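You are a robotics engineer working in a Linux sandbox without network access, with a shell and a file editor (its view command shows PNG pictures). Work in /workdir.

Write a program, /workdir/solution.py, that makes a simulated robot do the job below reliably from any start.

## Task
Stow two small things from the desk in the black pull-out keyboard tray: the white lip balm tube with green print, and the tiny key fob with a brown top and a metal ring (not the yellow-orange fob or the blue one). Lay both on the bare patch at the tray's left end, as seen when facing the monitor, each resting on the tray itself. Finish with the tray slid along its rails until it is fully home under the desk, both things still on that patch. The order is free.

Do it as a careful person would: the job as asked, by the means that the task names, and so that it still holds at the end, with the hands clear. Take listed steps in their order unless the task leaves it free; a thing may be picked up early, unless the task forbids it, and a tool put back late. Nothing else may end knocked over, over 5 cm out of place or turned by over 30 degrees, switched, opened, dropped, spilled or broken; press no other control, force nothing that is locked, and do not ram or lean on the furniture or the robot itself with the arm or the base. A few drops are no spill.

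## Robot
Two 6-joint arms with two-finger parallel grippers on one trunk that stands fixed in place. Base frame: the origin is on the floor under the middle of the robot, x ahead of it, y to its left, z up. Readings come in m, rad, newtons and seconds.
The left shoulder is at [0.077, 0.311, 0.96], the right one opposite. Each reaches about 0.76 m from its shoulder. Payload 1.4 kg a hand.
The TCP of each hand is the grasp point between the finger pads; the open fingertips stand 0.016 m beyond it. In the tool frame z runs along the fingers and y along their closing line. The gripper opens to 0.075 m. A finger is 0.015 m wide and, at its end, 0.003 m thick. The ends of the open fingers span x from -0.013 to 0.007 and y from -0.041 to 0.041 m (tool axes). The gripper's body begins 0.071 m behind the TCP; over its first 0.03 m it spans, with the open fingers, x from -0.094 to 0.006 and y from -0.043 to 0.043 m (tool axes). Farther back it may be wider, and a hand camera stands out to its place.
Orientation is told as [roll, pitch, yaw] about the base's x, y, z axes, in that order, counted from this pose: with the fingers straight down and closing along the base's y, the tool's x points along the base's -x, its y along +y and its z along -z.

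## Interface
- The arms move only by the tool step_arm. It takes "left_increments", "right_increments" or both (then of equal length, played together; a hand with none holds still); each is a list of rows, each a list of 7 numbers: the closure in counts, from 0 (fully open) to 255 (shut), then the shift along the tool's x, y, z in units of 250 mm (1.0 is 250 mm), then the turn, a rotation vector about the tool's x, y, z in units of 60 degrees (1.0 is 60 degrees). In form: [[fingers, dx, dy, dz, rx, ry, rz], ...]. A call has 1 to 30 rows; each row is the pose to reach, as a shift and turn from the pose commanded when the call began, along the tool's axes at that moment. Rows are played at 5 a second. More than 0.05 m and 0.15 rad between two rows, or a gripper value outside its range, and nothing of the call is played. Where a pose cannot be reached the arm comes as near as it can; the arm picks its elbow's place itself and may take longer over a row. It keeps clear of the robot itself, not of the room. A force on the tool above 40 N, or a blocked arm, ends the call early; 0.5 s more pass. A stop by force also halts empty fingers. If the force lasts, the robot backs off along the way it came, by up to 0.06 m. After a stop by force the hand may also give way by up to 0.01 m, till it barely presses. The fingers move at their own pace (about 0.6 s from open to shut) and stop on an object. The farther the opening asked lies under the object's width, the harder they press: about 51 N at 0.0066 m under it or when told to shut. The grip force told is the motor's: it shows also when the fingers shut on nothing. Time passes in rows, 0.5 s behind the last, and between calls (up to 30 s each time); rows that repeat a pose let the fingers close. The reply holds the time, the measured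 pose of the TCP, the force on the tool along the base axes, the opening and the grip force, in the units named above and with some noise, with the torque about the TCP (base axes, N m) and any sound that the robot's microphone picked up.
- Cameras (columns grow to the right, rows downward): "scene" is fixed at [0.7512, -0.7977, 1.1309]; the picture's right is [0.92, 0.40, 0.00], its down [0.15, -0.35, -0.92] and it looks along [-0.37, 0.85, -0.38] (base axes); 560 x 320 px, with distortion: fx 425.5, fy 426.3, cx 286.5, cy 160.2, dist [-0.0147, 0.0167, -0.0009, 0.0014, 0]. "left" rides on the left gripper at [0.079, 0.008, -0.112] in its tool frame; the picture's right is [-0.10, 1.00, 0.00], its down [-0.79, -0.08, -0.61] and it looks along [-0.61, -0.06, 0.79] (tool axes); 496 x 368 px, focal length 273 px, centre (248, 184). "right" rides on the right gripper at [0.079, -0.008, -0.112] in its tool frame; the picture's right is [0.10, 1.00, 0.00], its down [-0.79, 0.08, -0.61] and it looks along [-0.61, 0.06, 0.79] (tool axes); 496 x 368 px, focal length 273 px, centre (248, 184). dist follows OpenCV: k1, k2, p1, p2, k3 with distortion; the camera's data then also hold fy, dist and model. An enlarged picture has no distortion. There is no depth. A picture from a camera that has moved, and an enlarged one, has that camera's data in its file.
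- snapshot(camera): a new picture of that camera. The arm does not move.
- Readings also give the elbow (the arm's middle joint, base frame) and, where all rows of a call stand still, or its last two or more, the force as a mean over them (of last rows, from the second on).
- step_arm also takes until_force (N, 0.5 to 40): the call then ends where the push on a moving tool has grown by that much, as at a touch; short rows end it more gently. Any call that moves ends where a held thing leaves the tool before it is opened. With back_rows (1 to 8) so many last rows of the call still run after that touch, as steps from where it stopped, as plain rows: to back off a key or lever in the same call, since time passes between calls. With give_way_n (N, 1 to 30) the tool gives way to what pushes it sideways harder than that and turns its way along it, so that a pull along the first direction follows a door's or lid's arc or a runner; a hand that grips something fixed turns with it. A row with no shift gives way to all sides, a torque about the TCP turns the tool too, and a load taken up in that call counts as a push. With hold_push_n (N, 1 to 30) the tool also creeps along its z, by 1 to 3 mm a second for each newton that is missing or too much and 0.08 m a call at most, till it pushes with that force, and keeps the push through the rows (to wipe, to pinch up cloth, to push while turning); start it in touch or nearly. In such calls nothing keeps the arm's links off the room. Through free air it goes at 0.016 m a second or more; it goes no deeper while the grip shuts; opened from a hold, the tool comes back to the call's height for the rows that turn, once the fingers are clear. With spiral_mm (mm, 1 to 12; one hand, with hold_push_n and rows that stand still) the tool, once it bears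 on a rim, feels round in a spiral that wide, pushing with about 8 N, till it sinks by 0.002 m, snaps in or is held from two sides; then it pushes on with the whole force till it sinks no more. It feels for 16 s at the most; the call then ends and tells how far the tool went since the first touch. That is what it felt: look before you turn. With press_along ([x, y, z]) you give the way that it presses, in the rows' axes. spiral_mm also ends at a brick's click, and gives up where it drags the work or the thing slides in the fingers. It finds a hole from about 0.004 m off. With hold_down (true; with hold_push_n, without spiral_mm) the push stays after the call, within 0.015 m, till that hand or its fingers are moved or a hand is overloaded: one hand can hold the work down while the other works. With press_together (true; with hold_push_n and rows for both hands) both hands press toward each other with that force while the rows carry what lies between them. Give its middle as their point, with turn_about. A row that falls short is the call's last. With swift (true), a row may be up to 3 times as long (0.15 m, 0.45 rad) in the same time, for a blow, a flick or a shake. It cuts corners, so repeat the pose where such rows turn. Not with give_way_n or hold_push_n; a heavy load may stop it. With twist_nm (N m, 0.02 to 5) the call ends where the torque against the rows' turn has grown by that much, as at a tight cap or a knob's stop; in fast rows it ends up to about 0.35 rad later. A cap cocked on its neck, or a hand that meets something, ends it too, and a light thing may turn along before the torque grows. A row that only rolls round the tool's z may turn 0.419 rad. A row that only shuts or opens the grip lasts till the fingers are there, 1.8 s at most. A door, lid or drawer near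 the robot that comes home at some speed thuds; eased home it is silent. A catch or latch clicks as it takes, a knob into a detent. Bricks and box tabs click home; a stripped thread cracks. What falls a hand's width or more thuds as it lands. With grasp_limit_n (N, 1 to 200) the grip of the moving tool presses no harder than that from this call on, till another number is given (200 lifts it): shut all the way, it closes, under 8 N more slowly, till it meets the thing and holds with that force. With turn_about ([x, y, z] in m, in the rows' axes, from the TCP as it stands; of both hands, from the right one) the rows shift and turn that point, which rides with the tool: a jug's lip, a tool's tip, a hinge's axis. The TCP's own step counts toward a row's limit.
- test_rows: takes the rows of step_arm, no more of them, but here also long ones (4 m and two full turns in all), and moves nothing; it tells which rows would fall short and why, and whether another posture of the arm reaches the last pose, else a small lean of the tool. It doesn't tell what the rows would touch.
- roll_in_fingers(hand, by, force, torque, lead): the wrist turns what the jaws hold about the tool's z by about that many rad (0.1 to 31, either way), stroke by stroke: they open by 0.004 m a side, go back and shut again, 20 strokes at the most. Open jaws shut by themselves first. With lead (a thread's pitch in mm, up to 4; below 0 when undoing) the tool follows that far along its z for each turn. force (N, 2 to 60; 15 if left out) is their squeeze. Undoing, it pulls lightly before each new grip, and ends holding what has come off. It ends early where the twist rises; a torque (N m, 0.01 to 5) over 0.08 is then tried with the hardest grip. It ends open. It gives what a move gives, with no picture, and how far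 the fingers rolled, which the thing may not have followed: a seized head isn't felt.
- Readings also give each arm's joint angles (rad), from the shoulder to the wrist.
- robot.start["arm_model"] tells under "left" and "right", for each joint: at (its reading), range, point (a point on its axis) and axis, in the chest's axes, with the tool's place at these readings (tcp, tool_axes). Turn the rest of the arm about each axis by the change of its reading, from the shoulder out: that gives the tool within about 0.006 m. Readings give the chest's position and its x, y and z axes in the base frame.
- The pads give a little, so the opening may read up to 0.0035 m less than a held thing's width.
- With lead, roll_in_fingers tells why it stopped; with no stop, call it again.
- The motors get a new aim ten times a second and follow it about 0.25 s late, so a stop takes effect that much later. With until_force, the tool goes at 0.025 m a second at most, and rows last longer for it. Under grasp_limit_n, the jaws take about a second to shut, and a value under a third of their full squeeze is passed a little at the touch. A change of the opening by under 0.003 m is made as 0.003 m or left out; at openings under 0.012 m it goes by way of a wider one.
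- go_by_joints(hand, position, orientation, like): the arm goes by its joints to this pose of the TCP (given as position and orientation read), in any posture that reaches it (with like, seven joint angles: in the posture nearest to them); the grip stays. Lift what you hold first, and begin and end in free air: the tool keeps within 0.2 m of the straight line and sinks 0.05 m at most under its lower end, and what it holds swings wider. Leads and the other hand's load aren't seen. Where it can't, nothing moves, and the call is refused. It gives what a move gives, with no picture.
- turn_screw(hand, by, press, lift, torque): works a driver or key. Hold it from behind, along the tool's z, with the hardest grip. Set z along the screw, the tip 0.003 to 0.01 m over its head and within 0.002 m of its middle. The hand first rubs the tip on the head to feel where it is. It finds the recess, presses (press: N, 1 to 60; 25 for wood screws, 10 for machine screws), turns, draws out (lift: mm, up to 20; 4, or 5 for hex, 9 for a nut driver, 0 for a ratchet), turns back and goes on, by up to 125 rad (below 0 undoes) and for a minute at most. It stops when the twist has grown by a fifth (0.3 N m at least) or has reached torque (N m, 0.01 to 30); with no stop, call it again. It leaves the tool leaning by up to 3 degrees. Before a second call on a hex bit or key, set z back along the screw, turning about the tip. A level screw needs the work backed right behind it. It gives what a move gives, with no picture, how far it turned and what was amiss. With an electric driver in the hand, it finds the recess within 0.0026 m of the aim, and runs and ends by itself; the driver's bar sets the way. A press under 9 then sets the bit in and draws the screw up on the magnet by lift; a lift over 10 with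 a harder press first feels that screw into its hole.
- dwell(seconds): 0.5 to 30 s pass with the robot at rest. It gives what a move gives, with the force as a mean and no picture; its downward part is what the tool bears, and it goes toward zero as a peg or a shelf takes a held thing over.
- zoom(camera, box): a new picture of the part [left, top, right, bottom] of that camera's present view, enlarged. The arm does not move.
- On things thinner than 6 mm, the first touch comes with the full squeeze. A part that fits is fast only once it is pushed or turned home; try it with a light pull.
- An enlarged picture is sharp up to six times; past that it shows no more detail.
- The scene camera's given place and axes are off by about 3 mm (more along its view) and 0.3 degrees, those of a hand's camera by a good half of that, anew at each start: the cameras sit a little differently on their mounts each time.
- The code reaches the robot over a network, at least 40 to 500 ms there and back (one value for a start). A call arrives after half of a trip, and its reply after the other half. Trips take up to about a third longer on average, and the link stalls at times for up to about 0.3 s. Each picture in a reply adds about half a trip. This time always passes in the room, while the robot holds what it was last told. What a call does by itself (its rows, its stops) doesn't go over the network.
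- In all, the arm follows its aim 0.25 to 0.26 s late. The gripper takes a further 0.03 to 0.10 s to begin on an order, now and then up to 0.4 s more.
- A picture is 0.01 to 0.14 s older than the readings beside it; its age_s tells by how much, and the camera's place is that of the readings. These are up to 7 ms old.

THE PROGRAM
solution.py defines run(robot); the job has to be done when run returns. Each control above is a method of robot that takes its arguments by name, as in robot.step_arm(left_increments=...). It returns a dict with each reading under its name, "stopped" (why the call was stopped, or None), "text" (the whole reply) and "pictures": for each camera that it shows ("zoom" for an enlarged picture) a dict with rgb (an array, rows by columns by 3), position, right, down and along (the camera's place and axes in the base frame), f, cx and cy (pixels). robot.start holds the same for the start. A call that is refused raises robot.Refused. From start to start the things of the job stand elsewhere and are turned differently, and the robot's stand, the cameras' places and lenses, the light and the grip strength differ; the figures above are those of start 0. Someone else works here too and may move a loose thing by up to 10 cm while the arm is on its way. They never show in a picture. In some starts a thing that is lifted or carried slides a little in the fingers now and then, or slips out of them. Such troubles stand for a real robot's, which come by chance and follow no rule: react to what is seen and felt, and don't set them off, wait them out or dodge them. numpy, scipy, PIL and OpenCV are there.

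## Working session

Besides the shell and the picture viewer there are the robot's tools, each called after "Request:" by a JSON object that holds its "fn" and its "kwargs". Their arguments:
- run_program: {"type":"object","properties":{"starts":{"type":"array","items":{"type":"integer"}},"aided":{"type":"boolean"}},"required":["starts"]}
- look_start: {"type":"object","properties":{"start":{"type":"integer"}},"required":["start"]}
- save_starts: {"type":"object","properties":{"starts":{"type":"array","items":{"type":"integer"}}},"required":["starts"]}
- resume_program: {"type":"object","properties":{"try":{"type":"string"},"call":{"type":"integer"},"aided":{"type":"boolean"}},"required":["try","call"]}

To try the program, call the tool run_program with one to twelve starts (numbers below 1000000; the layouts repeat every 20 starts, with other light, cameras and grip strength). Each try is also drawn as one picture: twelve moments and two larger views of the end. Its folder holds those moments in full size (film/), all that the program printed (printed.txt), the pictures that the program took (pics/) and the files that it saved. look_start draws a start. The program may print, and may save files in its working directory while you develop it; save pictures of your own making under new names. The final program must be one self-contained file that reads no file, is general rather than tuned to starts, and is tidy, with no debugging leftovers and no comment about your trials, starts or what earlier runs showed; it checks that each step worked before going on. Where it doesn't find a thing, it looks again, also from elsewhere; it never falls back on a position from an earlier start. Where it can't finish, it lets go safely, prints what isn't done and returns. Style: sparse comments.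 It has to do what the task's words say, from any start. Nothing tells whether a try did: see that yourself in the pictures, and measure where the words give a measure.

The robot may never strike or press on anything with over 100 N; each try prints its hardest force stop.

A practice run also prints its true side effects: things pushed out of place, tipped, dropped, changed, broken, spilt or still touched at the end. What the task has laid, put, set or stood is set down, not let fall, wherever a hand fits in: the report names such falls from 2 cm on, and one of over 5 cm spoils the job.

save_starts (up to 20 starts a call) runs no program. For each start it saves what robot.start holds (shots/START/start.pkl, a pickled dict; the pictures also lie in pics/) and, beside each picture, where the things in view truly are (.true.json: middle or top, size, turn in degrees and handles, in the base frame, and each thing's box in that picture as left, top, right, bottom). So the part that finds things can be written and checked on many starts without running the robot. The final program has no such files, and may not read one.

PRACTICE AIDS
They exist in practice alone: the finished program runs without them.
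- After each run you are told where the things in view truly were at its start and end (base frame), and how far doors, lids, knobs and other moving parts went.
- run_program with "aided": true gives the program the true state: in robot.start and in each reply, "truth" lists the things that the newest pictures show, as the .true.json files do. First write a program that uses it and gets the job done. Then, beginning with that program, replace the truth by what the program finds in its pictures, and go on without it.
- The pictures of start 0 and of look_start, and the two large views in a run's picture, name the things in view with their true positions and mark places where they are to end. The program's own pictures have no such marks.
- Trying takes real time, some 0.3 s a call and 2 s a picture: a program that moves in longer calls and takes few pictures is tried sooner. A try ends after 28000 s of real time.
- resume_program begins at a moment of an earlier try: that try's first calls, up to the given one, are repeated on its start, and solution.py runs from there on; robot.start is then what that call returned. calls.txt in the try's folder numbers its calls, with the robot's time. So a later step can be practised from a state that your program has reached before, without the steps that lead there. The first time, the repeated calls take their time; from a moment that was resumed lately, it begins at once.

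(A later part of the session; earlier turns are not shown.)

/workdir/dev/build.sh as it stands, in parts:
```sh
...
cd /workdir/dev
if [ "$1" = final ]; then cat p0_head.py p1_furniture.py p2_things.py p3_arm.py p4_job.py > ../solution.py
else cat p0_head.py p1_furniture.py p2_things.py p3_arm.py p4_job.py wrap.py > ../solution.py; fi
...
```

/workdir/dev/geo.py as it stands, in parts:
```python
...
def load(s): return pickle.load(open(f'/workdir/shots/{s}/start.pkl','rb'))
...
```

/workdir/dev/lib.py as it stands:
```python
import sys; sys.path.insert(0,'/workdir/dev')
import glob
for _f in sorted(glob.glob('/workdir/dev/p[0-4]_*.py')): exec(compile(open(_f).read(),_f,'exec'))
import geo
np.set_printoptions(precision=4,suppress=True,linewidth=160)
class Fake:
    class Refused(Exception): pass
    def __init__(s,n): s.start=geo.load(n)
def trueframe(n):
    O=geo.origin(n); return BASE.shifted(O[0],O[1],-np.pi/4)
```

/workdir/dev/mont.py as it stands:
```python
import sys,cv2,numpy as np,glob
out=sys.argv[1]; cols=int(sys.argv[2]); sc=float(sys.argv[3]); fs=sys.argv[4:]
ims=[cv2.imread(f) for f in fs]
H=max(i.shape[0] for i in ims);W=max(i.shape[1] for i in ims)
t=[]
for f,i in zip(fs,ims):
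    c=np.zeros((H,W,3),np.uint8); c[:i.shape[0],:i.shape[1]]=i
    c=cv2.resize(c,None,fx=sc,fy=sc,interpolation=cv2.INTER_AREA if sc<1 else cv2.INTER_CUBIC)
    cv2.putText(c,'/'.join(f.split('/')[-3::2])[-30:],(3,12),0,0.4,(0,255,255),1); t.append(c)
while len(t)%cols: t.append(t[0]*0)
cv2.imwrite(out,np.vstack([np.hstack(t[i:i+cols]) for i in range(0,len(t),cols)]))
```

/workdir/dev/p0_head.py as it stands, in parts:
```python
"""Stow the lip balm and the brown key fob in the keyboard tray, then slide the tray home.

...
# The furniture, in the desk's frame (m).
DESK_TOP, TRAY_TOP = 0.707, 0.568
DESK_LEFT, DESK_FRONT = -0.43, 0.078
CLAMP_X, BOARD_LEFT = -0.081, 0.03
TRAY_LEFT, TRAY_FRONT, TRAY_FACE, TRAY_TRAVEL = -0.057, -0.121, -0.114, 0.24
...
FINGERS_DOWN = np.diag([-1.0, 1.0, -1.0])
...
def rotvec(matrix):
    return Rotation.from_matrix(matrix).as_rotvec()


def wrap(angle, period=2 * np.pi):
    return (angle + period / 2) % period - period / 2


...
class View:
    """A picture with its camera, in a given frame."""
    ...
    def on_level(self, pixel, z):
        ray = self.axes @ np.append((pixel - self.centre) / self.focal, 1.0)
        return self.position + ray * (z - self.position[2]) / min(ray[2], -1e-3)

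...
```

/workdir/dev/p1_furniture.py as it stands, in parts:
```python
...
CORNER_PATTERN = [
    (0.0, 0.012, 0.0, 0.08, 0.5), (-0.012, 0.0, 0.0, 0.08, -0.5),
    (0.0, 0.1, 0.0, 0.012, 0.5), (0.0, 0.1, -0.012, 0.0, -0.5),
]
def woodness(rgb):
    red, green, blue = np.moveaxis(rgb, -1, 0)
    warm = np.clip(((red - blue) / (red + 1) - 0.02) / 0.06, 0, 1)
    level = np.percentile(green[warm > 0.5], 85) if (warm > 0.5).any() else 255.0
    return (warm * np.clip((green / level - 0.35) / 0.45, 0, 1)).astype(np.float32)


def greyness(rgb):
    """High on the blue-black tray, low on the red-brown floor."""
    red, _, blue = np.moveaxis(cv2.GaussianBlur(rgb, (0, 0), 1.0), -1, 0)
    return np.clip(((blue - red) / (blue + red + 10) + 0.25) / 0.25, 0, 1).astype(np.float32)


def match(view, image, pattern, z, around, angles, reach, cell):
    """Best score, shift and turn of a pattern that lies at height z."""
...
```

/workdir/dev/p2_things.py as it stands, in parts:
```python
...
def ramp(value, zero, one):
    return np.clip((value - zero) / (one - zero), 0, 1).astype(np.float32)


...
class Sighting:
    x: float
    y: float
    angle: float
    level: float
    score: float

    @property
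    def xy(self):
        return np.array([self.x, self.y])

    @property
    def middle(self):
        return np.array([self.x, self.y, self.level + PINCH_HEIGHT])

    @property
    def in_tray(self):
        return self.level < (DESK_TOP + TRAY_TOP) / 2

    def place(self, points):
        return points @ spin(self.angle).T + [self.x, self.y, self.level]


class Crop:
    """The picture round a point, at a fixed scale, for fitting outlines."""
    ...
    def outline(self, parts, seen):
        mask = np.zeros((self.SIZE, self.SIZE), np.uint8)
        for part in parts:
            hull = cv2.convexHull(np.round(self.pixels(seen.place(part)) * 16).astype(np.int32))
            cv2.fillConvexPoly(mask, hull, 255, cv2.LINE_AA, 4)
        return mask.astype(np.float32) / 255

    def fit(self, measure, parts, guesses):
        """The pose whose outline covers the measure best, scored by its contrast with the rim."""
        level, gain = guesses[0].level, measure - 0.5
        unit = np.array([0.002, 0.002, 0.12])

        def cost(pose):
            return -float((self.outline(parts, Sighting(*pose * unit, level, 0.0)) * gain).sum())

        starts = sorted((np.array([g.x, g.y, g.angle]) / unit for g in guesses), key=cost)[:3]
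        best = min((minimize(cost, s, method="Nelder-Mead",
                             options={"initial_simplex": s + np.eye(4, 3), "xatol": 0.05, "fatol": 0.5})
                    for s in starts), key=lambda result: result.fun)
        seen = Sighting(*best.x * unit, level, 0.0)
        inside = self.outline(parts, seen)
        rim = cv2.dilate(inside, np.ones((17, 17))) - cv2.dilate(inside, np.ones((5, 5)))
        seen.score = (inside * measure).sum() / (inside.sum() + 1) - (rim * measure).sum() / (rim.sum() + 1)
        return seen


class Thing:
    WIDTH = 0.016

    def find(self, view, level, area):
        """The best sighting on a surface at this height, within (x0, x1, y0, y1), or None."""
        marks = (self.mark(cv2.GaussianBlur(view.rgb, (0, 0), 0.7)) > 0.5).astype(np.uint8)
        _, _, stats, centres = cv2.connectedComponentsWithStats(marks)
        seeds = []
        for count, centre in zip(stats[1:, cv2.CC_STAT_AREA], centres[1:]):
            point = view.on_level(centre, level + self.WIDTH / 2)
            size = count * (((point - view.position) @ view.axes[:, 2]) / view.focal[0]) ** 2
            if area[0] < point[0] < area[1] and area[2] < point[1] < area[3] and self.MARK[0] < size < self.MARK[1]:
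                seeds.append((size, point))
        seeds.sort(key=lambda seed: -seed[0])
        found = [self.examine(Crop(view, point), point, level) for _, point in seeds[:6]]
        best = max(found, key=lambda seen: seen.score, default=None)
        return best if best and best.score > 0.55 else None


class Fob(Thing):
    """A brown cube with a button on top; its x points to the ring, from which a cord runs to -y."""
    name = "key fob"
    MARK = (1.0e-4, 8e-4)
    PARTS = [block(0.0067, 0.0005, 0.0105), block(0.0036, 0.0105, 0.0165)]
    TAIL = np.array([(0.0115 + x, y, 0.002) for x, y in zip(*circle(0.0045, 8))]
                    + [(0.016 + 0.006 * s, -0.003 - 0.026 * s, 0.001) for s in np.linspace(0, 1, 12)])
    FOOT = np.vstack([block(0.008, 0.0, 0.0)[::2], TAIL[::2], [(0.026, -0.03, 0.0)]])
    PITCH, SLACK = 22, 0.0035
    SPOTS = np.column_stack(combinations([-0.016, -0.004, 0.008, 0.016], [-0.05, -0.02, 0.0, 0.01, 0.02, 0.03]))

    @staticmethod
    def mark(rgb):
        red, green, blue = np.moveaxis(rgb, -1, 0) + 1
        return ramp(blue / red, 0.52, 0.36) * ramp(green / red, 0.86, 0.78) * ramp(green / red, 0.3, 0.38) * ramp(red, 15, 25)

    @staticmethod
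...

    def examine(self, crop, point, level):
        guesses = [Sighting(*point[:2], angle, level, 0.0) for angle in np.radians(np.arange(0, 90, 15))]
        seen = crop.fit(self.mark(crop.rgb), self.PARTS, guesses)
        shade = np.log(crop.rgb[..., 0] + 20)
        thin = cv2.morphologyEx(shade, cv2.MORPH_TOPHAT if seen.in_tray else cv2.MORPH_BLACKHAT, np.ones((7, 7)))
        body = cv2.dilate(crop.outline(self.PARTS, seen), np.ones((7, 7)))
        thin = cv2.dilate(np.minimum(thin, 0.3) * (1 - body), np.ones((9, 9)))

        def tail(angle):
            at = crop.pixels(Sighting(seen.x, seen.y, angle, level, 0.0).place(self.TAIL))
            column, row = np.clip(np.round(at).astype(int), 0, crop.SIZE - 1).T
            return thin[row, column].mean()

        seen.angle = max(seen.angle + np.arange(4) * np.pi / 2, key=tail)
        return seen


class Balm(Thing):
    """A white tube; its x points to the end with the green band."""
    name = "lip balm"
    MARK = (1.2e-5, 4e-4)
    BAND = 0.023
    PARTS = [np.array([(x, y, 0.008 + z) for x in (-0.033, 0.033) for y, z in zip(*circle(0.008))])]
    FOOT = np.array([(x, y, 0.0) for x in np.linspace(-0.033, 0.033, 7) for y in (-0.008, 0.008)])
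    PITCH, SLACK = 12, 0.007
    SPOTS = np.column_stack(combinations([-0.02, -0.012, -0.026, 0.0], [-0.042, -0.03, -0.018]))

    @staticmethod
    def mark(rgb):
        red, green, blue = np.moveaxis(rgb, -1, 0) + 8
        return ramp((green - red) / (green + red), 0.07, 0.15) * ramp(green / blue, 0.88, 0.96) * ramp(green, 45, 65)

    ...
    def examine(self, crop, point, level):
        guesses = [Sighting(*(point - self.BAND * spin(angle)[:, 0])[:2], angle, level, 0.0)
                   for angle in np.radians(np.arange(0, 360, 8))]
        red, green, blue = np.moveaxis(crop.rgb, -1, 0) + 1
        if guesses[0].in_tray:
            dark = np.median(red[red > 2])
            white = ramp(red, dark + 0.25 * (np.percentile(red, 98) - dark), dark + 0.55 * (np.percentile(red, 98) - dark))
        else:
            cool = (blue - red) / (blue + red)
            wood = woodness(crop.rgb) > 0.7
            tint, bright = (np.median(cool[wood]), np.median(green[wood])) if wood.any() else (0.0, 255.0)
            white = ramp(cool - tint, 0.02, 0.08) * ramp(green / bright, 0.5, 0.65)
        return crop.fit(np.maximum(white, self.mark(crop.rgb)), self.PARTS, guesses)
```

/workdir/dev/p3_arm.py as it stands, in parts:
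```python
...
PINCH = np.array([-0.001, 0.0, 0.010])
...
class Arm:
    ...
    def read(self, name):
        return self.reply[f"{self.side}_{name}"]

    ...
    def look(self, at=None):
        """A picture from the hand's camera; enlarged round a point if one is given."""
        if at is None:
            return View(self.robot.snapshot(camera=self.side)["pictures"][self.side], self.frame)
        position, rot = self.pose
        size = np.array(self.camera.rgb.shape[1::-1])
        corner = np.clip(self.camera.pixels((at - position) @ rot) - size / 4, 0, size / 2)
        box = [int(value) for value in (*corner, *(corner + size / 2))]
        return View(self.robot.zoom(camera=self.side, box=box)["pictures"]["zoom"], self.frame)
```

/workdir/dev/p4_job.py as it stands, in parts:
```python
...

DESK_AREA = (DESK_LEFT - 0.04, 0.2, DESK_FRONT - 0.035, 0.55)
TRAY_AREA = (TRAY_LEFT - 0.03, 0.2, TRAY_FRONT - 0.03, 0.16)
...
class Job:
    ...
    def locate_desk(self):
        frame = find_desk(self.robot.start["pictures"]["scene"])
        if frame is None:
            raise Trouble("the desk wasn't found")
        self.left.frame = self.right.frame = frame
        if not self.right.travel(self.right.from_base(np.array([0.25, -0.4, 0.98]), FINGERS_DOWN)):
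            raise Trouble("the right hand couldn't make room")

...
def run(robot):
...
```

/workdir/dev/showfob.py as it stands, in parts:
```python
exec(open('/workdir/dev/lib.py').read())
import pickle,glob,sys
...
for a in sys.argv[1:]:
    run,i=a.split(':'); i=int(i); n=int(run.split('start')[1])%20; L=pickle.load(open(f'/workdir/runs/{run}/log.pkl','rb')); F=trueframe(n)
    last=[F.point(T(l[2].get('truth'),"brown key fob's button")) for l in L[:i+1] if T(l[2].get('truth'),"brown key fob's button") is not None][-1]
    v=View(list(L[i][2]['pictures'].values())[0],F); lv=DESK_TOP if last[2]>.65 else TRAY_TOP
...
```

View /workdir/v/m.png

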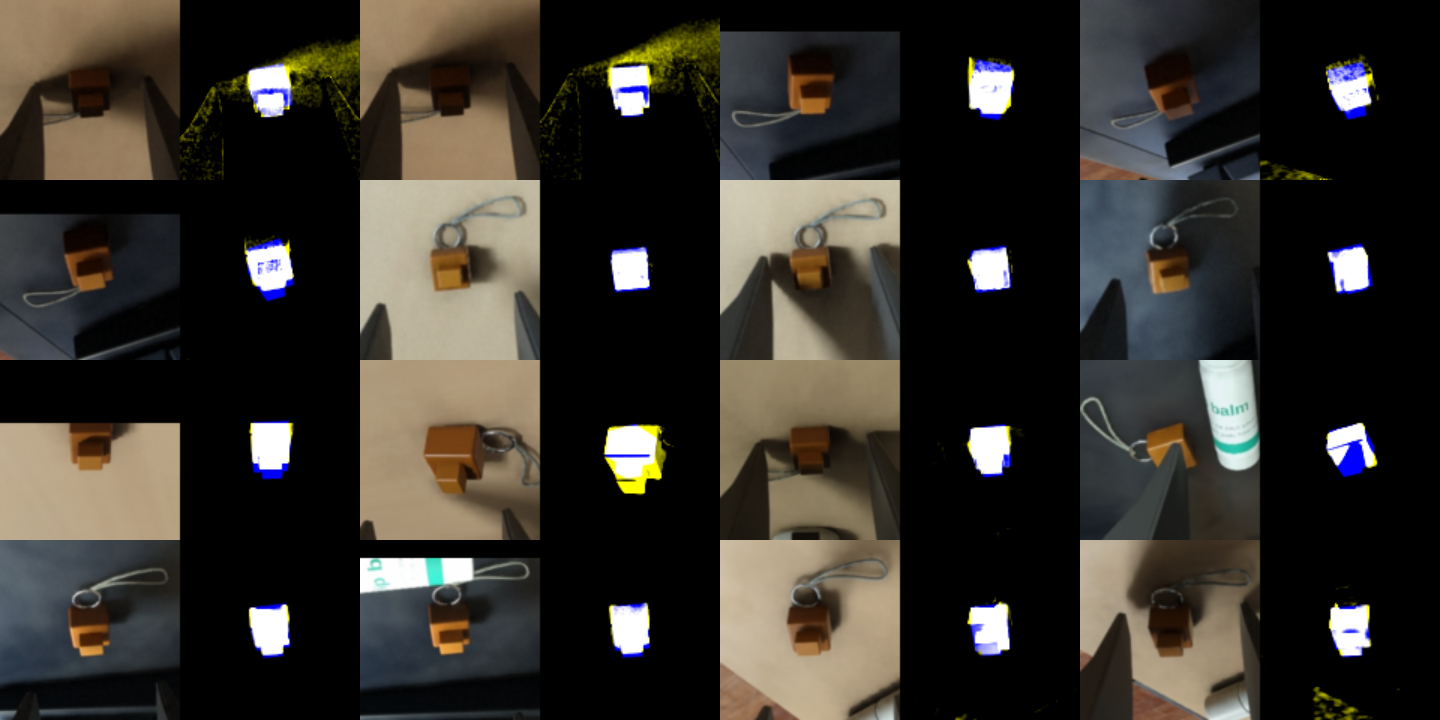

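```bash
cd /workdir/dev; python - <<'E'
s=open('p2_things.py').read()
a=s.index('class Thing:'); b=s.index('class Fob(Thing)')
s=s[:a]+'''class Thing:
    def find(self, view, level, area):
        """The best sighting on a surface at this height, within (x0, x1, y0, y1), or None."""
        wood = woodness(view.rgb) > 0.7
        on_desk = level > HALFWAY and wood.any()
        tint = np.median(view.rgb[wood, 2] / (view.rgb[wood, 0] + 1)) if on_desk else 0.8
        marks = self.mark(cv2.GaussianBlur(view.rgb, (0, 0), 0.7), tint) > 0.5
        _, _, stats, centres = cv2.connectedComponentsWithStats(marks.astype(np.uint8))
        seeds = []
        for count, centre in zip(stats[1:, cv2.CC_STAT_AREA], centres[1:]):
            point = view.on_level(centre, level + 0.008)
            size = count * (((point - view.position) @ view.axes[:, 2]) / view.focal[0]) ** 2
            inside = area[0] < point[0] < area[1] and area[2] < point[1] < area[3]
            if inside and self.MARK[0] < size < self.MARK[1] and np.linalg.norm((point - view.position)[:2]) < 0.32:
                seeds.append((size, point))
        seeds.sort(key=lambda seed: -seed[0])
        found = [self.examine(Crop(view, point), point, level, tint) for _, point in seeds[:8]]
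        best = max(found, key=lambda seen: seen.score, default=None)
        return best if best and best.score > self.LEAST_SCORE else None


'''+s[b:]
s=s.replace('''    MARK = (1.0e-4, 8e-4)
''','''    MARK, LEAST_SCORE = (0.8e-4, 8e-4), 0.55
''').replace('''    MARK = (1.2e-5, 4e-4)
''','''    MARK, LEAST_SCORE = (1.2e-5, 4e-4), 0.7
''')
s=s.replace('''    def mark(rgb):
        red, green, blue = np.moveaxis(rgb, -1, 0) + 1
        return ramp(blue / red, 0.52, 0.36) * ramp(green / red, 0.86, 0.78) * ramp(green / red, 0.3, 0.38) * ramp(red, 15, 25)
''','''    def mark(rgb, tint):
        red, green, blue = np.moveaxis(rgb, -1, 0) + 1
        orange = ramp(blue / red / min(tint, 0.8), 0.68, 0.48)
        return orange * ramp(green / red, 0.86, 0.78) * ramp(green / red, 0.26, 0.34) * ramp(red, 12, 22)
''')
s=s.replace('''    def examine(self, crop, point, level):
        guesses = [Sighting(*point[:2], angle, level, 0.0) for angle in np.radians(np.arange(0, 90, 15))]
        seen = crop.fit(self.mark(crop.rgb), self.PARTS, guesses)
        shade = np.log(crop.rgb[..., 0] + 20)
''','''    def examine(self, crop, point, level, tint):
        guesses = [Sighting(*point[:2], angle, level, 0.0) for angle in np.radians(np.arange(0, 90, 15))]
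        seen = crop.fit(self.mark(crop.rgb, tint), self.PARTS, guesses)
        red, green, blue = np.moveaxis(crop.rgb, -1, 0) + 1
        floor = (green < 0.72 * red) & (blue < 0.62 * red) & (red > 12)
        seen.score -= crop.around(floor, self.PARTS, seen, 41)
        shade = np.log(red + 20)
''')
s=s.replace('''    def mark(rgb):
        red, green, blue = np.moveaxis(rgb, -1, 0) + 8''','''    def mark(rgb, tint):
        red, green, blue = np.moveaxis(rgb, -1, 0) + 8''')
s=s.replace("    def examine(self, crop, point, level):\n","    def examine(self, crop, point, level, tint):\n")
s=s.replace('''            tint, bright = (np.median(cool[wood]), np.median(green[wood])) if wood.any() else (0.0, 255.0)
            white = ramp(cool - tint, 0.02, 0.08) * ramp(green / bright, 0.5, 0.65)
        return crop.fit(np.maximum(white, self.mark(crop.rgb)), self.PARTS, guesses)
''','''            plain, bright = (np.median(cool[wood]), np.median(green[wood])) if wood.any() else (0.0, 255.0)
            white = ramp(cool - plain, 0.02, 0.08) * ramp(green / bright, 0.5, 0.65)
        return crop.fit(np.maximum(white, self.mark(crop.rgb, tint)), self.PARTS, guesses)
''')
s=s.replace('''        inside = self.outline(parts, seen)
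        rim = cv2.dilate(inside, np.ones((17, 17))) - cv2.dilate(inside, np.ones((5, 5)))
        seen.score = (inside * measure).sum() / (inside.sum() + 1) - (rim * measure).sum() / (rim.sum() + 1)
        return seen
''','''        inside = self.outline(parts, seen)
        seen.score = (inside * measure).sum() / (inside.sum() + 1) - self.around(measure, parts, seen, 17)
        return seen

    def around(self, measure, parts, seen, size):
        """The mean of a measure in a rim round the outline."""
        inside = self.outline(parts, seen)
        rim = cv2.dilate(inside, np.ones((size, size))) - cv2.dilate(inside, np.ones((5, 5)))
        return (rim * measure).sum() / (rim.sum() + 1)
''')
s=s.replace("return self.level < (DESK_TOP + TRAY_TOP) / 2","return self.level < HALFWAY")
s=s.replace('''        seen.angle = max(seen.angle + np.arange(4) * np.pi / 2, key=tail)
''','''        angles = seen.angle + np.arange(4) * np.pi / 2
        tails = np.array([tail(angle) for angle in angles])
        seen.angle, seen.sureness = angles[tails.argmax()], np.diff(np.sort(tails))[-1]
''').replace("    score: float\n","    score: float\n    sureness: float = 1.0\n")
open('p2_things.py','w').write(s)
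s=open('p0_head.py').read()
s=s.replace("DESK_TOP, TRAY_TOP = 0.707, 0.568\n","DESK_TOP, TRAY_TOP = 0.707, 0.568\nHALFWAY = (DESK_TOP + TRAY_TOP) / 2\n")
open('p0_head.py','w').write(s)
s=open('p4_job.py').read()
s=s.replace("DESK_AREA = (DESK_LEFT - 0.04, 0.2, DESK_FRONT - 0.035, 0.55)","DESK_AREA = (DESK_LEFT - 0.05, 0.07, DESK_FRONT - 0.035, 0.48)")
open('p4_job.py','w').write(s)
E
cat > evalfind.py <<'E'
exec(open('/workdir/dev/lib.py').read())
import pickle,glob,sys
from multiprocessing import Pool
def T(tr,name):
    for x in tr or []:
        if x['name']==name and 'centre' in x: return x
def one(run):
    n=int(run.split('start')[1])%20; L=pickle.load(open(run+'/log.pkl','rb')); F=trueframe(n); out=[]; last={}
    for i,(nm,kw,r,fr) in enumerate(L):
        for k in ("brown key fob's button",'lip balm','brown key fob'):
            if T(r.get('truth'),k) is not None: last[k]=T(r['truth'],k)
        if nm not in('snapshot','zoom'): continue
        pic=list(r['pictures'].values())[0]; v=View(pic,F)
        for th,k in((Fob(),"brown key fob's button"),(Balm(),'lip balm')):
            if k not in last: continue
            p=F.point(last[k]['centre'])
            for lv,area in((DESK_TOP,DESK_AREA),(TRAY_TOP,TRAY_AREA)):
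                cands=[]; ex=th.examine
                def spy(*a): cands.append(ex(*a)); return cands[-1]
                th.examine=spy; th.find(v,lv,area); del th.examine
                for s in cands:
                    da=round(np.degrees(wrap(s.angle-np.radians(last['brown key fob']['yaw']-45)))) if th.name=='key fob' and 'brown key fob' in last else 0
                    if s.score>0.35: out.append((run[-11:],i,th.name,lv,round(float(s.score),2),da,round(float(s.sureness),3),int(1000*np.linalg.norm(s.middle-p)),s.xy.round(3)))
    return out
if __name__=='__main__':
    runs=[r for a in sys.argv[1:] for r in glob.glob(a) if glob.glob(r+'/log.pkl')]
    res=sum(Pool(2).map(one,runs),[])
    for nm in('key fob','lip balm'):
        for lv in(DESK_TOP,TRAY_TOP):
            t=[x for x in res if x[2]==nm and x[3]==lv and x[7]<76]; f=[x for x in res if x[2]==nm and x[3]==lv and x[7]>=76]
            if t: print(nm,lv,'true',len(t),'score pct',np.percentile([x[4] for x in t],[0,5,20,50]),'sure',np.percentile([x[6] for x in t if abs(x[5])<35],[0,5,20,50]))
            for x in [x for x in t if abs(x[5])>20][:12]: print('   dir',x)
            for x in sorted(t,key=lambda x:x[4])[:4]: print('   low',x)
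            for x in sorted(f,key=lambda x:-x[4])[:4]: print('   false',x)
E
python evalfind.py '../runs/00[67]_*'
```

```text
key fob 0.707 true 48 score pct [0.63 0.73 0.84 0.9 ] sure [0.013  0.0616 0.1296 0.17  ]
   dir ('007_start16', 10, 'key fob', 0.707, 0.73, 24, 0.084, 64, array([-0.33,  0.2 ]))
   dir ('007_start16', 17, 'key fob', 0.707, 0.73, 22, 0.068, 65, array([-0.329,  0.2  ]))
   dir ('007_start16', 22, 'key fob', 0.707, 0.82, -93, 0.034, 18, array([-0.367,  0.27 ]))
   dir ('007_start16', 24, 'key fob', 0.707, 0.63, 22, 0.238, 48, array([-0.35 ,  0.297]))
   dir ('/007_start2', 22, 'key fob', 0.707, 0.87, 94, 0.022, 7, array([-0.202,  0.259]))
   dir ('/006_start4', 8, 'key fob', 0.707, 0.89, -90, 0.004, 7, array([-0.251,  0.261]))
   low ('007_start16', 24, 'key fob', 0.707, 0.63, 22, 0.238, 48, array([-0.35 ,  0.297]))
   low ('/007_start0', 29, 'key fob', 0.707, 0.7, 1, 0.059, 7, array([-0.355,  0.151]))
   low ('007_start16', 10, 'key fob', 0.707, 0.73, 24, 0.084, 64, array([-0.33,  0.2 ]))
   low ('007_start16', 17, 'key fob', 0.707, 0.73, 22, 0.068, 65, array([-0.329,  0.2  ]))
   false ('/007_start3', 9, 'key fob', 0.707, 0.43, 147, 0.052, 145, array([-0.46,  0.26]))
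key fob 0.568 true 104 score pct [0.43  0.756 0.86  0.935] sure [0.017  0.0593 0.1274 0.222 ]
   dir ('/007_start3', 69, 'key fob', 0.568, 0.43, -36, 0.03, 12, array([0.028, 0.003]))
   dir ('/007_start3', 71, 'key fob', 0.568, 0.44, -36, 0.046, 12, array([0.028, 0.003]))
   dir ('/007_start0', 56, 'key fob', 0.568, 0.87, 173, 0.015, 24, array([ 0.038, -0.059]))
   dir ('/007_start0', 58, 'key fob', 0.568, 0.8, 91, 0.034, 28, array([ 0.038, -0.063]))
   dir ('/007_start0', 68, 'key fob', 0.568, 0.92, 76, 0.006, 28, array([ 0.04 , -0.061]))
   dir ('/007_start0', 72, 'key fob', 0.568, 0.9, 73, 0.012, 31, array([ 0.043, -0.063]))
   dir ('/007_start0', 80, 'key fob', 0.568, 0.87, 82, 0.0, 25, array([ 0.038, -0.059]))
   dir ('/007_start0', 84, 'key fob', 0.568, 0.91, 75, 0.018, 27, array([ 0.039, -0.061]))
   dir ('/007_start0', 88, 'key fob', 0.568, 0.91, 73, 0.018, 26, array([ 0.038, -0.061]))
   dir ('/007_start0', 97, 'key fob', 0.568, 0.83, 81, 0.002, 26, array([ 0.039, -0.06 ]))
   dir ('/007_start0', 101, 'key fob', 0.568, 0.92, 70, 0.076, 28, array([ 0.04 , -0.062]))
   dir ('/007_start0', 105, 'key fob', 0.568, 0.92, 72, 0.017, 27, array([ 0.038, -0.062]))
   low ('/007_start3', 69, 'key fob', 0.568, 0.43, -36, 0.03, 12, array([0.028, 0.003]))
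   low ('/007_start3', 71, 'key fob', 0.568, 0.44, -36, 0.046, 12, array([0.028, 0.003]))
   low ('/007_start2', 67, 'key fob', 0.568, 0.59, 1, 0.081, 11, array([ 0.005, -0.022]))
   low ('/007_start2', 69, 'key fob', 0.568, 0.59, 0, 0.073, 11, array([ 0.005, -0.022]))
lip balm 0.707 true 54 score pct [0.46   0.8225 0.86   0.97  ] sure [1. 1. 1. 1.]
   low ('/006_start4', 10, 'lip balm', 0.707, 0.46, 0, 1.0, 16, array([-0.162,  0.125]))
   low ('/007_start5', 13, 'lip balm', 0.707, 0.76, 0, 1.0, 35, array([-0.137,  0.122]))
   low ('007_start19', 49, 'lip balm', 0.707, 0.79, 0, 1.0, 20, array([-0.15 ,  0.149]))
   low ('007_start16', 13, 'lip balm', 0.707, 0.84, 0, 1.0, 32, array([-0.139,  0.125]))
   false ('/007_start2', 22, 'lip balm', 0.707, 0.56, 0, 1.0, 185, array([-0.094,  0.309]))
   false ('/007_start2', 22, 'lip balm', 0.707, 0.56, 0, 1.0, 184, array([-0.094,  0.309]))
   false ('/006_start4', 8, 'lip balm', 0.707, 0.49, 0, 1.0, 190, array([-0.12 ,  0.325]))
   false ('/007_start2', 13, 'lip balm', 0.707, 0.47, 0, 1.0, 184, array([-0.097,  0.31 ]))
lip balm 0.568 true 18 score pct [0.48   0.5735 0.776  0.98  ] sure [1. 1. 1. 1.]
   low ('007_start11', 76, 'lip balm', 0.568, 0.48, 0, 1.0, 33, array([-0.011, -0.063]))
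   low ('/007_start3', 74, 'lip balm', 0.568, 0.59, 0, 1.0, 6, array([-0.026, -0.032]))
   low ('/006_start4', 81, 'lip balm', 0.568, 0.62, 0, 1.0, 13, array([-0.01 , -0.039]))
   low ('/007_start1', 66, 'lip balm', 0.568, 0.7, 0, 1.0, 5, array([-0.015, -0.046]))
   false ('/007_start5', 11, 'lip balm', 0.568, 0.65, 0, 1.0, 223, array([-0.003,  0.086]))
   false ('/007_start5', 11, 'lip balm', 0.568, 0.65, 0, 1.0, 223, array([-0.003,  0.086]))
```

```bash
cd /workdir; python dev/mont.py v/m.png 3 1 runs/007_start16/pics/{004_left,006_left,008_left}.png $(ls runs/007_start5/pics/00[1-9]_left.png | head -2) runs/007_start1/pics/004_left.png; grep -h find_tray runs/007*/trace.txt | cut -c1-60
```

```text
find_tray [ 0.0117 -0.0206] (0.9478859305381775, np.float64(
find_tray [ 0.012 -0.025] (0.9533065557479858, np.float64(-0
find_tray [-0.0022 -0.0161] (0.8842660188674927, np.float64(
find_tray None (0.3598611056804657, np.float64(-0.1090793421
find_tray [ 0.016  -0.0285] (0.9300838112831116, np.float64(
find_tray [0.01   0.0003] (0.8983892202377319, np.float64(-0
find_tray [ 0.0052 -0.0129] (0.9525635242462158, np.float64(
find_tray [-0.0061 -0.0079] (0.743890643119812, np.float64(-
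find_tray [-0.0102 -0.0128] (0.8459700345993042, np.float64(
find_tray [ 0.0266 -0.04  ] (0.822338342666626, np.float64(-
find_tray [ 0.005 -0.005] (0.9324855804443359, np.float64(-0
```

View /workdir/v/m.png

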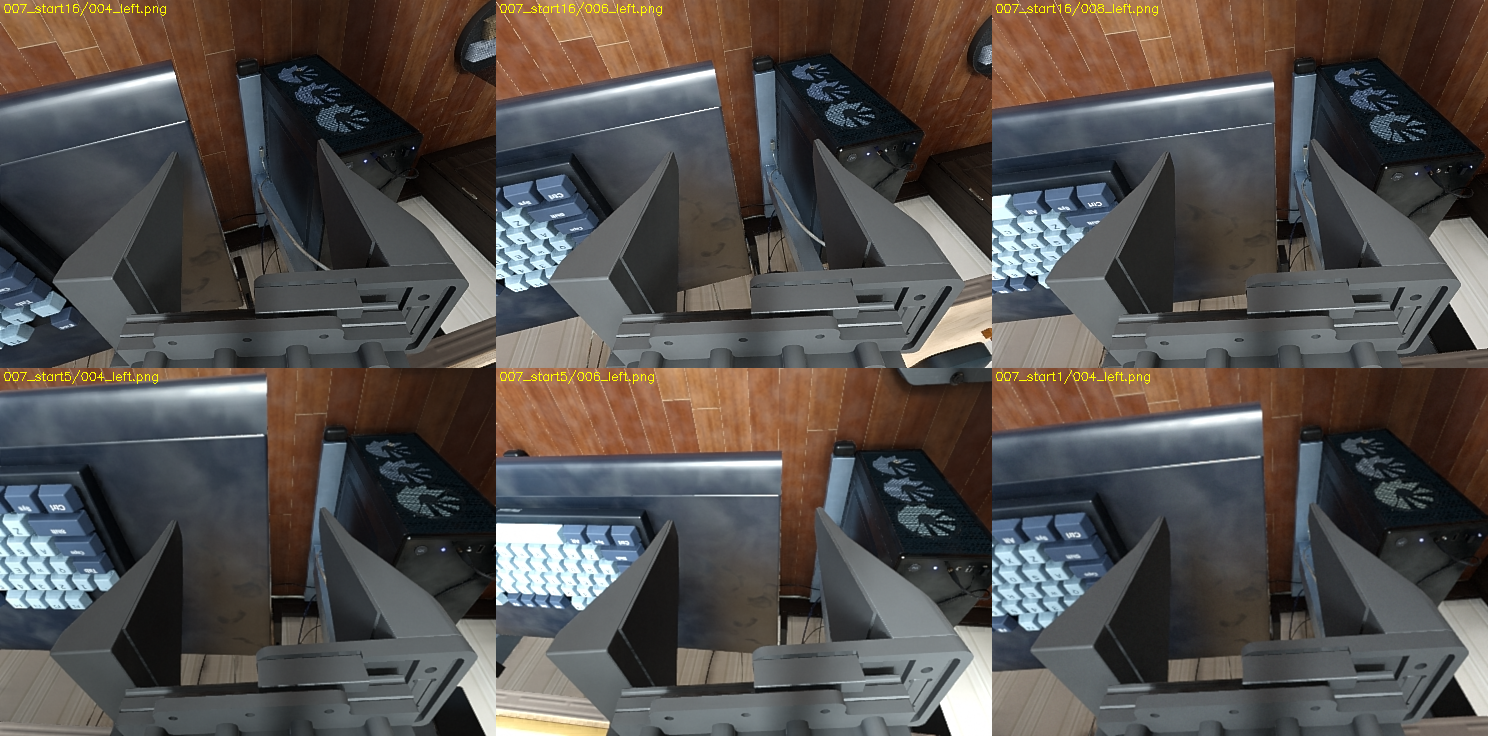

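```bash
cd /workdir; head -12 runs/007_start16/calls.txt | cut -c1-200; cat > /tmp/f.py <<'E'
exec(open('/workdir/dev/lib.py').read())
import pickle
for run in ('007_start16','007_start5'):
    L=pickle.load(open(f'/workdir/runs/{run}/log.pkl','rb')); F=trueframe(int(run.split('start')[1]))
    for i,(nm,kw,r,fr) in enumerate(L[:9]):
        if nm=='snapshot':
            p=r['pictures']['left']; v=View(p,F)
            m=match(v, greyness(v.rgb), CORNER_PATTERN, TRAY_TOP, (TRAY_LEFT, TRAY_FRONT), np.radians(np.arange(-20, 21)), 0.12, 0.001)
            print(i,v.position,v.axes[:,2],p.get('age_s'),np.round(m,3), np.degrees(m[3]))
        elif 'left_position' in r: print(i,nm,r['clock'],F.point(r['left_position']),r['left_joint angles'],r['left_force'],r['left_moment'],r['stopped'] if 'stopped' in r else '')
E
python /tmp/f.py
```

```text
1 4.8 s step_arm
2 10.7 s step_arm
3 11.0 s snapshot
4 12.7 s step_arm
5 13.0 s snapshot
6 14.7 s step_arm
7 14.9 s snapshot
8 16.6 s step_arm
9 20.7 s step_arm
10 20.9 s snapshot
11 26.2 s step_arm
12 26.5 s zoom
0 start 0.0 [-0.294   0.0776  0.9941] [0.267, 0.209, 0.0, 1.534, 1.388, 1.581, 0.269] [0.2, 0.2, 0.7] [0.01, 0.01, 0.01] None
1 step_arm 4.8 [-0.2942  0.0779  0.9941] [0.265, 0.209, 0.0, 1.534, 1.388, 1.581, 0.269] [0.1, 0.7, -1.0] [-0.01, -0.04, 0.05] None
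2 step_arm 10.7 [-0.0153 -0.1127  0.6541] [0.836, 1.56, 0.0, 0.513, 1.049, 1.655, 1.63] [-3.1, 3.1, 0.6] [-0.09, -0.05, -0.08] None
3 [-0.0231 -0.2007  0.7657] [ 0.0821  0.6715 -0.7364] 0.052 [ 0.91   0.044 -0.139  0.087] 5.0
4 step_arm 12.7 [-0.0421 -0.1372  0.6788] [0.887, 1.398, 0.0, 0.75, 1.04, 1.655, 1.681] [2.8, -4.0, -1.2] [0.03, 0.04, -0.07] None
5 [-0.0488 -0.2249  0.7747] [ 0.0126  0.6774 -0.7355] 0.049 [ 0.934 -0.033 -0.158  0.052] 3.0000000000000004
6 step_arm 14.7 [-0.0036 -0.1411  0.6524] [0.89, 1.501, 0.0, 0.649, 0.892, 1.663, 1.684] [-2.0, 3.1, 1.6] [-0.05, 0.01, -0.03] None
7 [-0.0252 -0.228   0.7533] [ 0.1233  0.6733 -0.729 ] 0.026 [ 0.901 -0.025 -0.157  0.035] 2.0
8 step_arm 16.6 [-0.0062 -0.1409  0.6502] [0.89, 1.513, 0.0, 0.634, 0.909, 1.663, 1.684] [-4.7, 6.2, 2.8] [-0.05, 0.01, -0.06] None
0 start 0.0 [-0.2279  0.0822  0.8868] [0.499, 0.593, 0.0, 1.422, 1.108, 1.576, 0.496] [0.1, -0.4, 0.4] [0.0, -0.02, -0.04] None
1 step_arm 4.3 [-0.2279  0.0822  0.8868] [0.499, 0.593, 0.0, 1.422, 1.108, 1.576, 0.496] [0.5, -0.3, 0.0] [-0.01, -0.02, -0.02] None
2 step_arm 8.7 [-0.0389 -0.0935  0.6503] [0.894, 1.499, 0.0, 0.674, 0.796, 1.669, 1.667] [-6.2, 8.7, 3.2] [-0.05, 0.02, -0.03] None
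3 [-0.0665 -0.1811  0.7531] [ 0.2003  0.6693 -0.7156] 0.029 [ 0.827 -0.041 -0.15  -0.035] -2.0
4 step_arm 10.7 [-0.032  -0.1577  0.6806] [1.012, 1.459, 0.0, 0.642, 0.822, 1.705, 1.78] [2.5, -5.0, -2.2] [0.03, 0.03, -0.05] None
5 [-0.0659 -0.2451  0.7808] [ 0.2414  0.6716 -0.7004] 0.032 [ 0.932 -0.035 -0.154  0.   ] 0.0
6 step_arm 12.3 [-0.0305 -0.1581  0.6809] [1.014, 1.459, 0.0, 0.642, 0.817, 1.71, 1.787] [4.5, -6.9, -2.5] [0.01, 0.01, -0.02] None
7 step_arm 16.1 [-0.1768  0.0027  0.8547] [0.764, 0.618, 0.0, 1.494, 0.932, 1.806, 1.185] [2.8, -3.3, -0.7] [-0.06, 0.04, 0.03] None
8 [-0.2209 -0.0926  0.9436] [ 0.3304  0.7193 -0.6112] 0.025 [ 0.484 -0.019 -0.056 -0.017] -1.0
```

View /workdir/runs/007_start16/film.png

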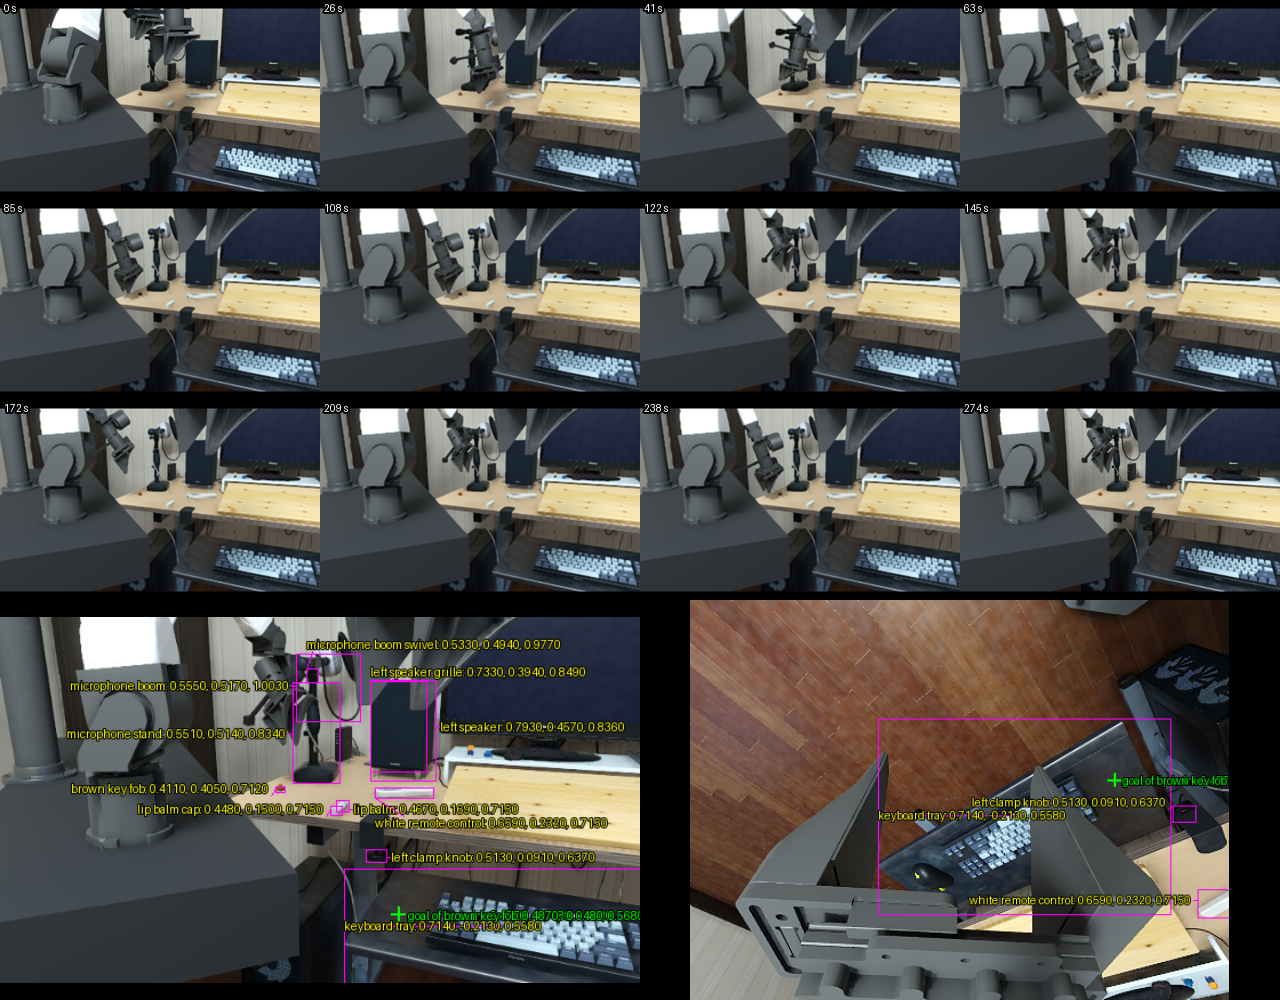

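```bash
cd /workdir; cat > dev/carryerr.py <<'E'
exec(open('/workdir/dev/lib.py').read())
import pickle,sys
def T(r,name):
    for x in r.get('truth') or []:
        if x['name']==name and 'centre' in x: return np.array(x['centre'])
for run in sys.argv[1:]:
    n=int(run.split('start')[1])%20; L=pickle.load(open(f'/workdir/runs/{run}/log.pkl','rb'))
    F=trueframe(n); print(run); lastp=None
    for i,(nm,kw,r,_) in enumerate(L):
        if nm!='step_arm' or 'left_position' not in r: continue
        w=r['left_gripper_width']
        if 0.009<w<0.023:
            tcp=np.array(r['left_position']); rot=Rotation.from_euler('xyz',r['left_orientation']).as_matrix()@FINGERS_DOWN
            p=F.point(tcp+rot@PINCH)
            c=[(k,F.point(T(r,k))) for k in ('brown key fob\'s button','lip balm') if T(r,k) is not None]
            c=[x for x in c if np.linalg.norm(x[1]-p)<0.1]
            if not c or (lastp is not None and np.linalg.norm(p-lastp)<0.012): continue
            lastp=p
            k,q=min(c,key=lambda x:np.linalg.norm(x[1]-p))
            if k=='lip balm' and T(r,'lip balm cap') is not None: q=q*.74+F.point(T(r,'lip balm cap'))*.26
            else: q=q-[0,0,0.005]
            h=Rotation.from_matrix(F.axes.T@rot@FINGERS_DOWN).as_euler('ZYX',degrees=True).round()
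            print('   ',i,k[:8],'read',(p*1000).round(),'true-read',((q-p)*1000).round(),h, np.round(r['left_joint angles'],2))
E
python dev/carryerr.py 007_start5 007_start0 007_start19 007_start11
cat > /tmp/g.py <<'E'
exec(open('/workdir/dev/lib.py').read())
import pickle
from scipy.optimize import least_squares
L=pickle.load(open(f'/workdir/runs/007_start16/log.pkl','rb')); F=trueframe(16)
V=[View(L[i][2]['pictures']['left'],F) for i in (3,5,7)]
sift=cv2.SIFT_create(contrastThreshold=0.01)
K=[sift.detectAndCompute(cv2.resize(cv2.cvtColor(v.rgb.astype(np.uint8),cv2.COLOR_RGB2GRAY),None,fx=2,fy=2),None) for v in V]
for a,b in((0,1),(2,1),(0,2)):
    m=[x for x,y in cv2.BFMatcher().knnMatch(K[a][1],K[b][1],k=2) if x.distance<.75*y.distance]
    pa=np.array([K[a][0][x.queryIdx].pt for x in m])/2; pb=np.array([K[b][0][x.trainIdx].pt for x in m])/2
    ok=np.linalg.norm(pa-pb,axis=1)>3; pa,pb=pa[ok],pb[ok]
    Km=np.array([[V[a].focal[0],0,V[a].centre[0]],[0,V[a].focal[1],V[a].centre[1]],[0,0,1]])
    E,inl=cv2.findEssentialMat(pa,pb,Km,cv2.RANSAC,0.9999,0.6); _,R,t,_=cv2.recoverPose(E,pa,pb,Km,mask=inl.copy(),distanceThresh=1000)[:4]
    print(a,b,len(pa),inl.sum(),'true rot',np.degrees(V[b].axes@rotvec(R)).round(1),'dir',(V[b].axes@t.ravel()).round(2),'| read rot',np.degrees(rotvec(V[a].axes@V[b].axes.T)).round(1),'move',((V[a].position-V[b].position)*1000).round())
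E
python /tmp/g.py
```

```text
007_start5
    33 brown ke read [-208.  131.  720.] true-read [-9.  6. -5.] [-41. -21.   2.] [ 0.41  0.76  0.    1.84  0.33  1.26 -1.06]
    34 brown ke read [-218.  127.  742.] true-read [-10.   5.  -6.] [-41. -20.   0.] [ 0.41  0.7   0.    1.83  0.44  1.26 -1.06]
    35 brown ke read [-210.  130.  756.] true-read [-10.   6.  -7.] [-41. -21.   2.] [ 0.41  0.67  0.    1.81  0.46  1.26 -1.06]
    36 brown ke read [  9.  76. 771.] true-read [-10.  18. -21.] [ -1. -41.   8.] [ 0.67  1.06  0.    1.18  0.19  1.62 -0.1 ]
    37 brown ke read [ 30. -13. 763.] true-read [ -9.  22. -21.] [ -1. -41.   8.] [0.84 1.16 0.   0.99 0.29 1.74 0.03]
    38 brown ke read [ 34. -15. 608.] true-read [-12.  24. -22.] [ -1. -41.   8.] [0.84 1.61 0.   0.72 0.1  1.74 0.04]
    41 brown ke read [ 41. -15. 597.] true-read [-14.  25. -18.] [ -1. -42.   8.] [0.85 1.7  0.   0.58 0.13 1.75 0.04]
007_start0
    30 brown ke read [-357.  145.  716.] true-read [-0.  2. -1.] [ 16. -20.  -1.] [ 0.19  0.47  0.    2.49 -0.14  1.44 -0.3 ]
    31 brown ke read [-359.  149.  750.] true-read [ 0.  2. -2.] [ 15. -20.  -0.] [ 0.19  0.32  0.    2.48  0.01  1.46 -0.31]
    32 brown ke read [-11.  95. 769.] true-read [-2.  6. -7.] [-20. -36.   1.] [ 0.56  1.1   0.    1.03  0.45  1.25 -0.48]
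    33 brown ke read [ 17. -52. 763.] true-read [ -2.   8. -12.] [-20. -37.   0.] [ 0.82  1.18  0.    0.92  0.43  1.39 -0.26]
    34 brown ke read [ 20. -55. 607.] true-read [ -3.  11. -13.] [-20. -37.   0.] [ 0.83  1.61  0.    0.67  0.23  1.39 -0.25]
    35 brown ke read [ 20. -54. 590.] true-read [ -3.  11. -13.] [-20. -37.   0.] [ 0.83  1.7   0.    0.55  0.27  1.39 -0.25]
007_start19
    30 brown ke read [-340.  175.  717.] true-read [-3.  1. -2.] [ 89. -21.  -1.] [ 0.29  0.39  0.    2.61 -0.06  1.87  1.03]
    31 brown ke read [-350.  171.  751.] true-read [-3. -2. -2.] [ 89. -20.   0.] [0.28 0.22 0.   2.6  0.15 1.87 1.03]
    32 brown ke read [-339.  176.  758.] true-read [-5. -0. -3.] [ 89. -21.  -1.] [0.29 0.21 0.   2.57 0.16 1.88 1.03]
    33 brown ke read [ -8.  94. 770.] true-read [-8. 10. -9.] [  1. -33.   0.] [ 0.68  0.88  0.    1.44  0.25  1.52 -0.07]
    34 brown ke read [ 34. -15. 763.] true-read [ -9.  13. -15.] [  0. -33.   0.] [0.9  1.07 0.   1.11 0.4  1.63 0.09]
    35 brown ke read [ 33. -17. 605.] true-read [-11.  14. -14.] [  0. -32.   0.] [0.9  1.47 0.   0.95 0.16 1.63 0.1 ]
    36 brown ke read [ 38. -19. 593.] true-read [-10.  15. -14.] [  0. -33.  -0.] [0.9  1.53 0.   0.9  0.15 1.64 0.1 ]
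007_start11
    20 brown ke read [-310.  267.  712.] true-read [ 3. -1.  3.] [25.  8.  1.] [-0.17  0.97  0.    1.5   0.79  1.65 -0.51]
    21 brown ke read [-313.  261.  746.] true-read [ 3. -1.  1.] [25.  9. -0.] [-0.17  0.9   0.    1.5   0.89  1.65 -0.51]
    23 brown ke read [ -9.  90. 768.] true-read [-5.  7. -1.] [-20.  -5.  12.] [ 0.59  1.11  0.    0.96  0.9   1.71 -0.55]
    24 brown ke read [  5.  -2. 761.] true-read [-5.  9. -1.] [-20.  -4.  12.] [ 0.77  1.15  0.    0.89  0.95  1.74 -0.37]
    25 brown ke read [  8.  -2. 606.] true-read [-5.  9. -1.] [-20.  -4.  12.] [ 0.77  1.55  0.    0.72  0.73  1.74 -0.37]
    26 brown ke read [  6.  -2. 579.] true-read [-6.  9. -1.] [-20.  -4.  12.] [ 0.77  1.64  0.    0.65  0.71  1.74 -0.37]
    57 lip balm read [-157.  139.  715.] true-read [-2. -6.  0.] [ 94. -12.  -1.] [0.25 0.78 0.   1.82 0.44 1.75 1.09]
    58 lip balm read [-167.  135.  743.] true-read [-4. -6. -1.] [ 93. -11.   1.] [0.25 0.7  0.   1.82 0.55 1.75 1.09]
    59 lip balm read [-158.  140.  757.] true-read [-3. -6. -1.] [ 94. -12.  -1.] [0.25 0.67 0.   1.8  0.56 1.75 1.09]
    60 lip balm read [ -9.  92. 769.] true-read [-6. -1. -2.] [ 90. -12.  -0.] [0.48 1.13 0.   0.88 1.07 1.77 1.26]
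    61 lip balm read [-26. -56. 747.] true-read [-5.  4. -3.] [ 90. -12.   1.] [0.77 1.   0.   1.21 0.94 1.78 1.56]
    62 lip balm read [-19. -58. 603.] true-read [-6.  5. -4.] [ 90. -12.  -0.] [0.78 1.36 0.   1.11 0.66 1.78 1.56]
    63 lip balm read [-20. -58. 582.] true-read [-5.  5. -4.] [ 90. -12.  -0.] [0.78 1.43 0.   1.07 0.64 1.78 1.56]
0 1 437 269 true rot [-0.7  3.5 -0.2] dir [-0.23  0.41 -0.88] | read rot [-0.5 -5.4  0. ] move [26. 24. -9.]
2 1 432 244 true rot [-0.1 -7.6  0.2] dir [ 0.56 -0.04 -0.82] | read rot [-0.3 -8.7  0.1] move [ 24.  -3. -21.]
0 2 331 183 true rot [ 0.6 13.7  0.5] dir [ 0.16  0.27 -0.95] | read rot [-0.1  3.3 -0. ] move [ 2. 27. 12.]
```

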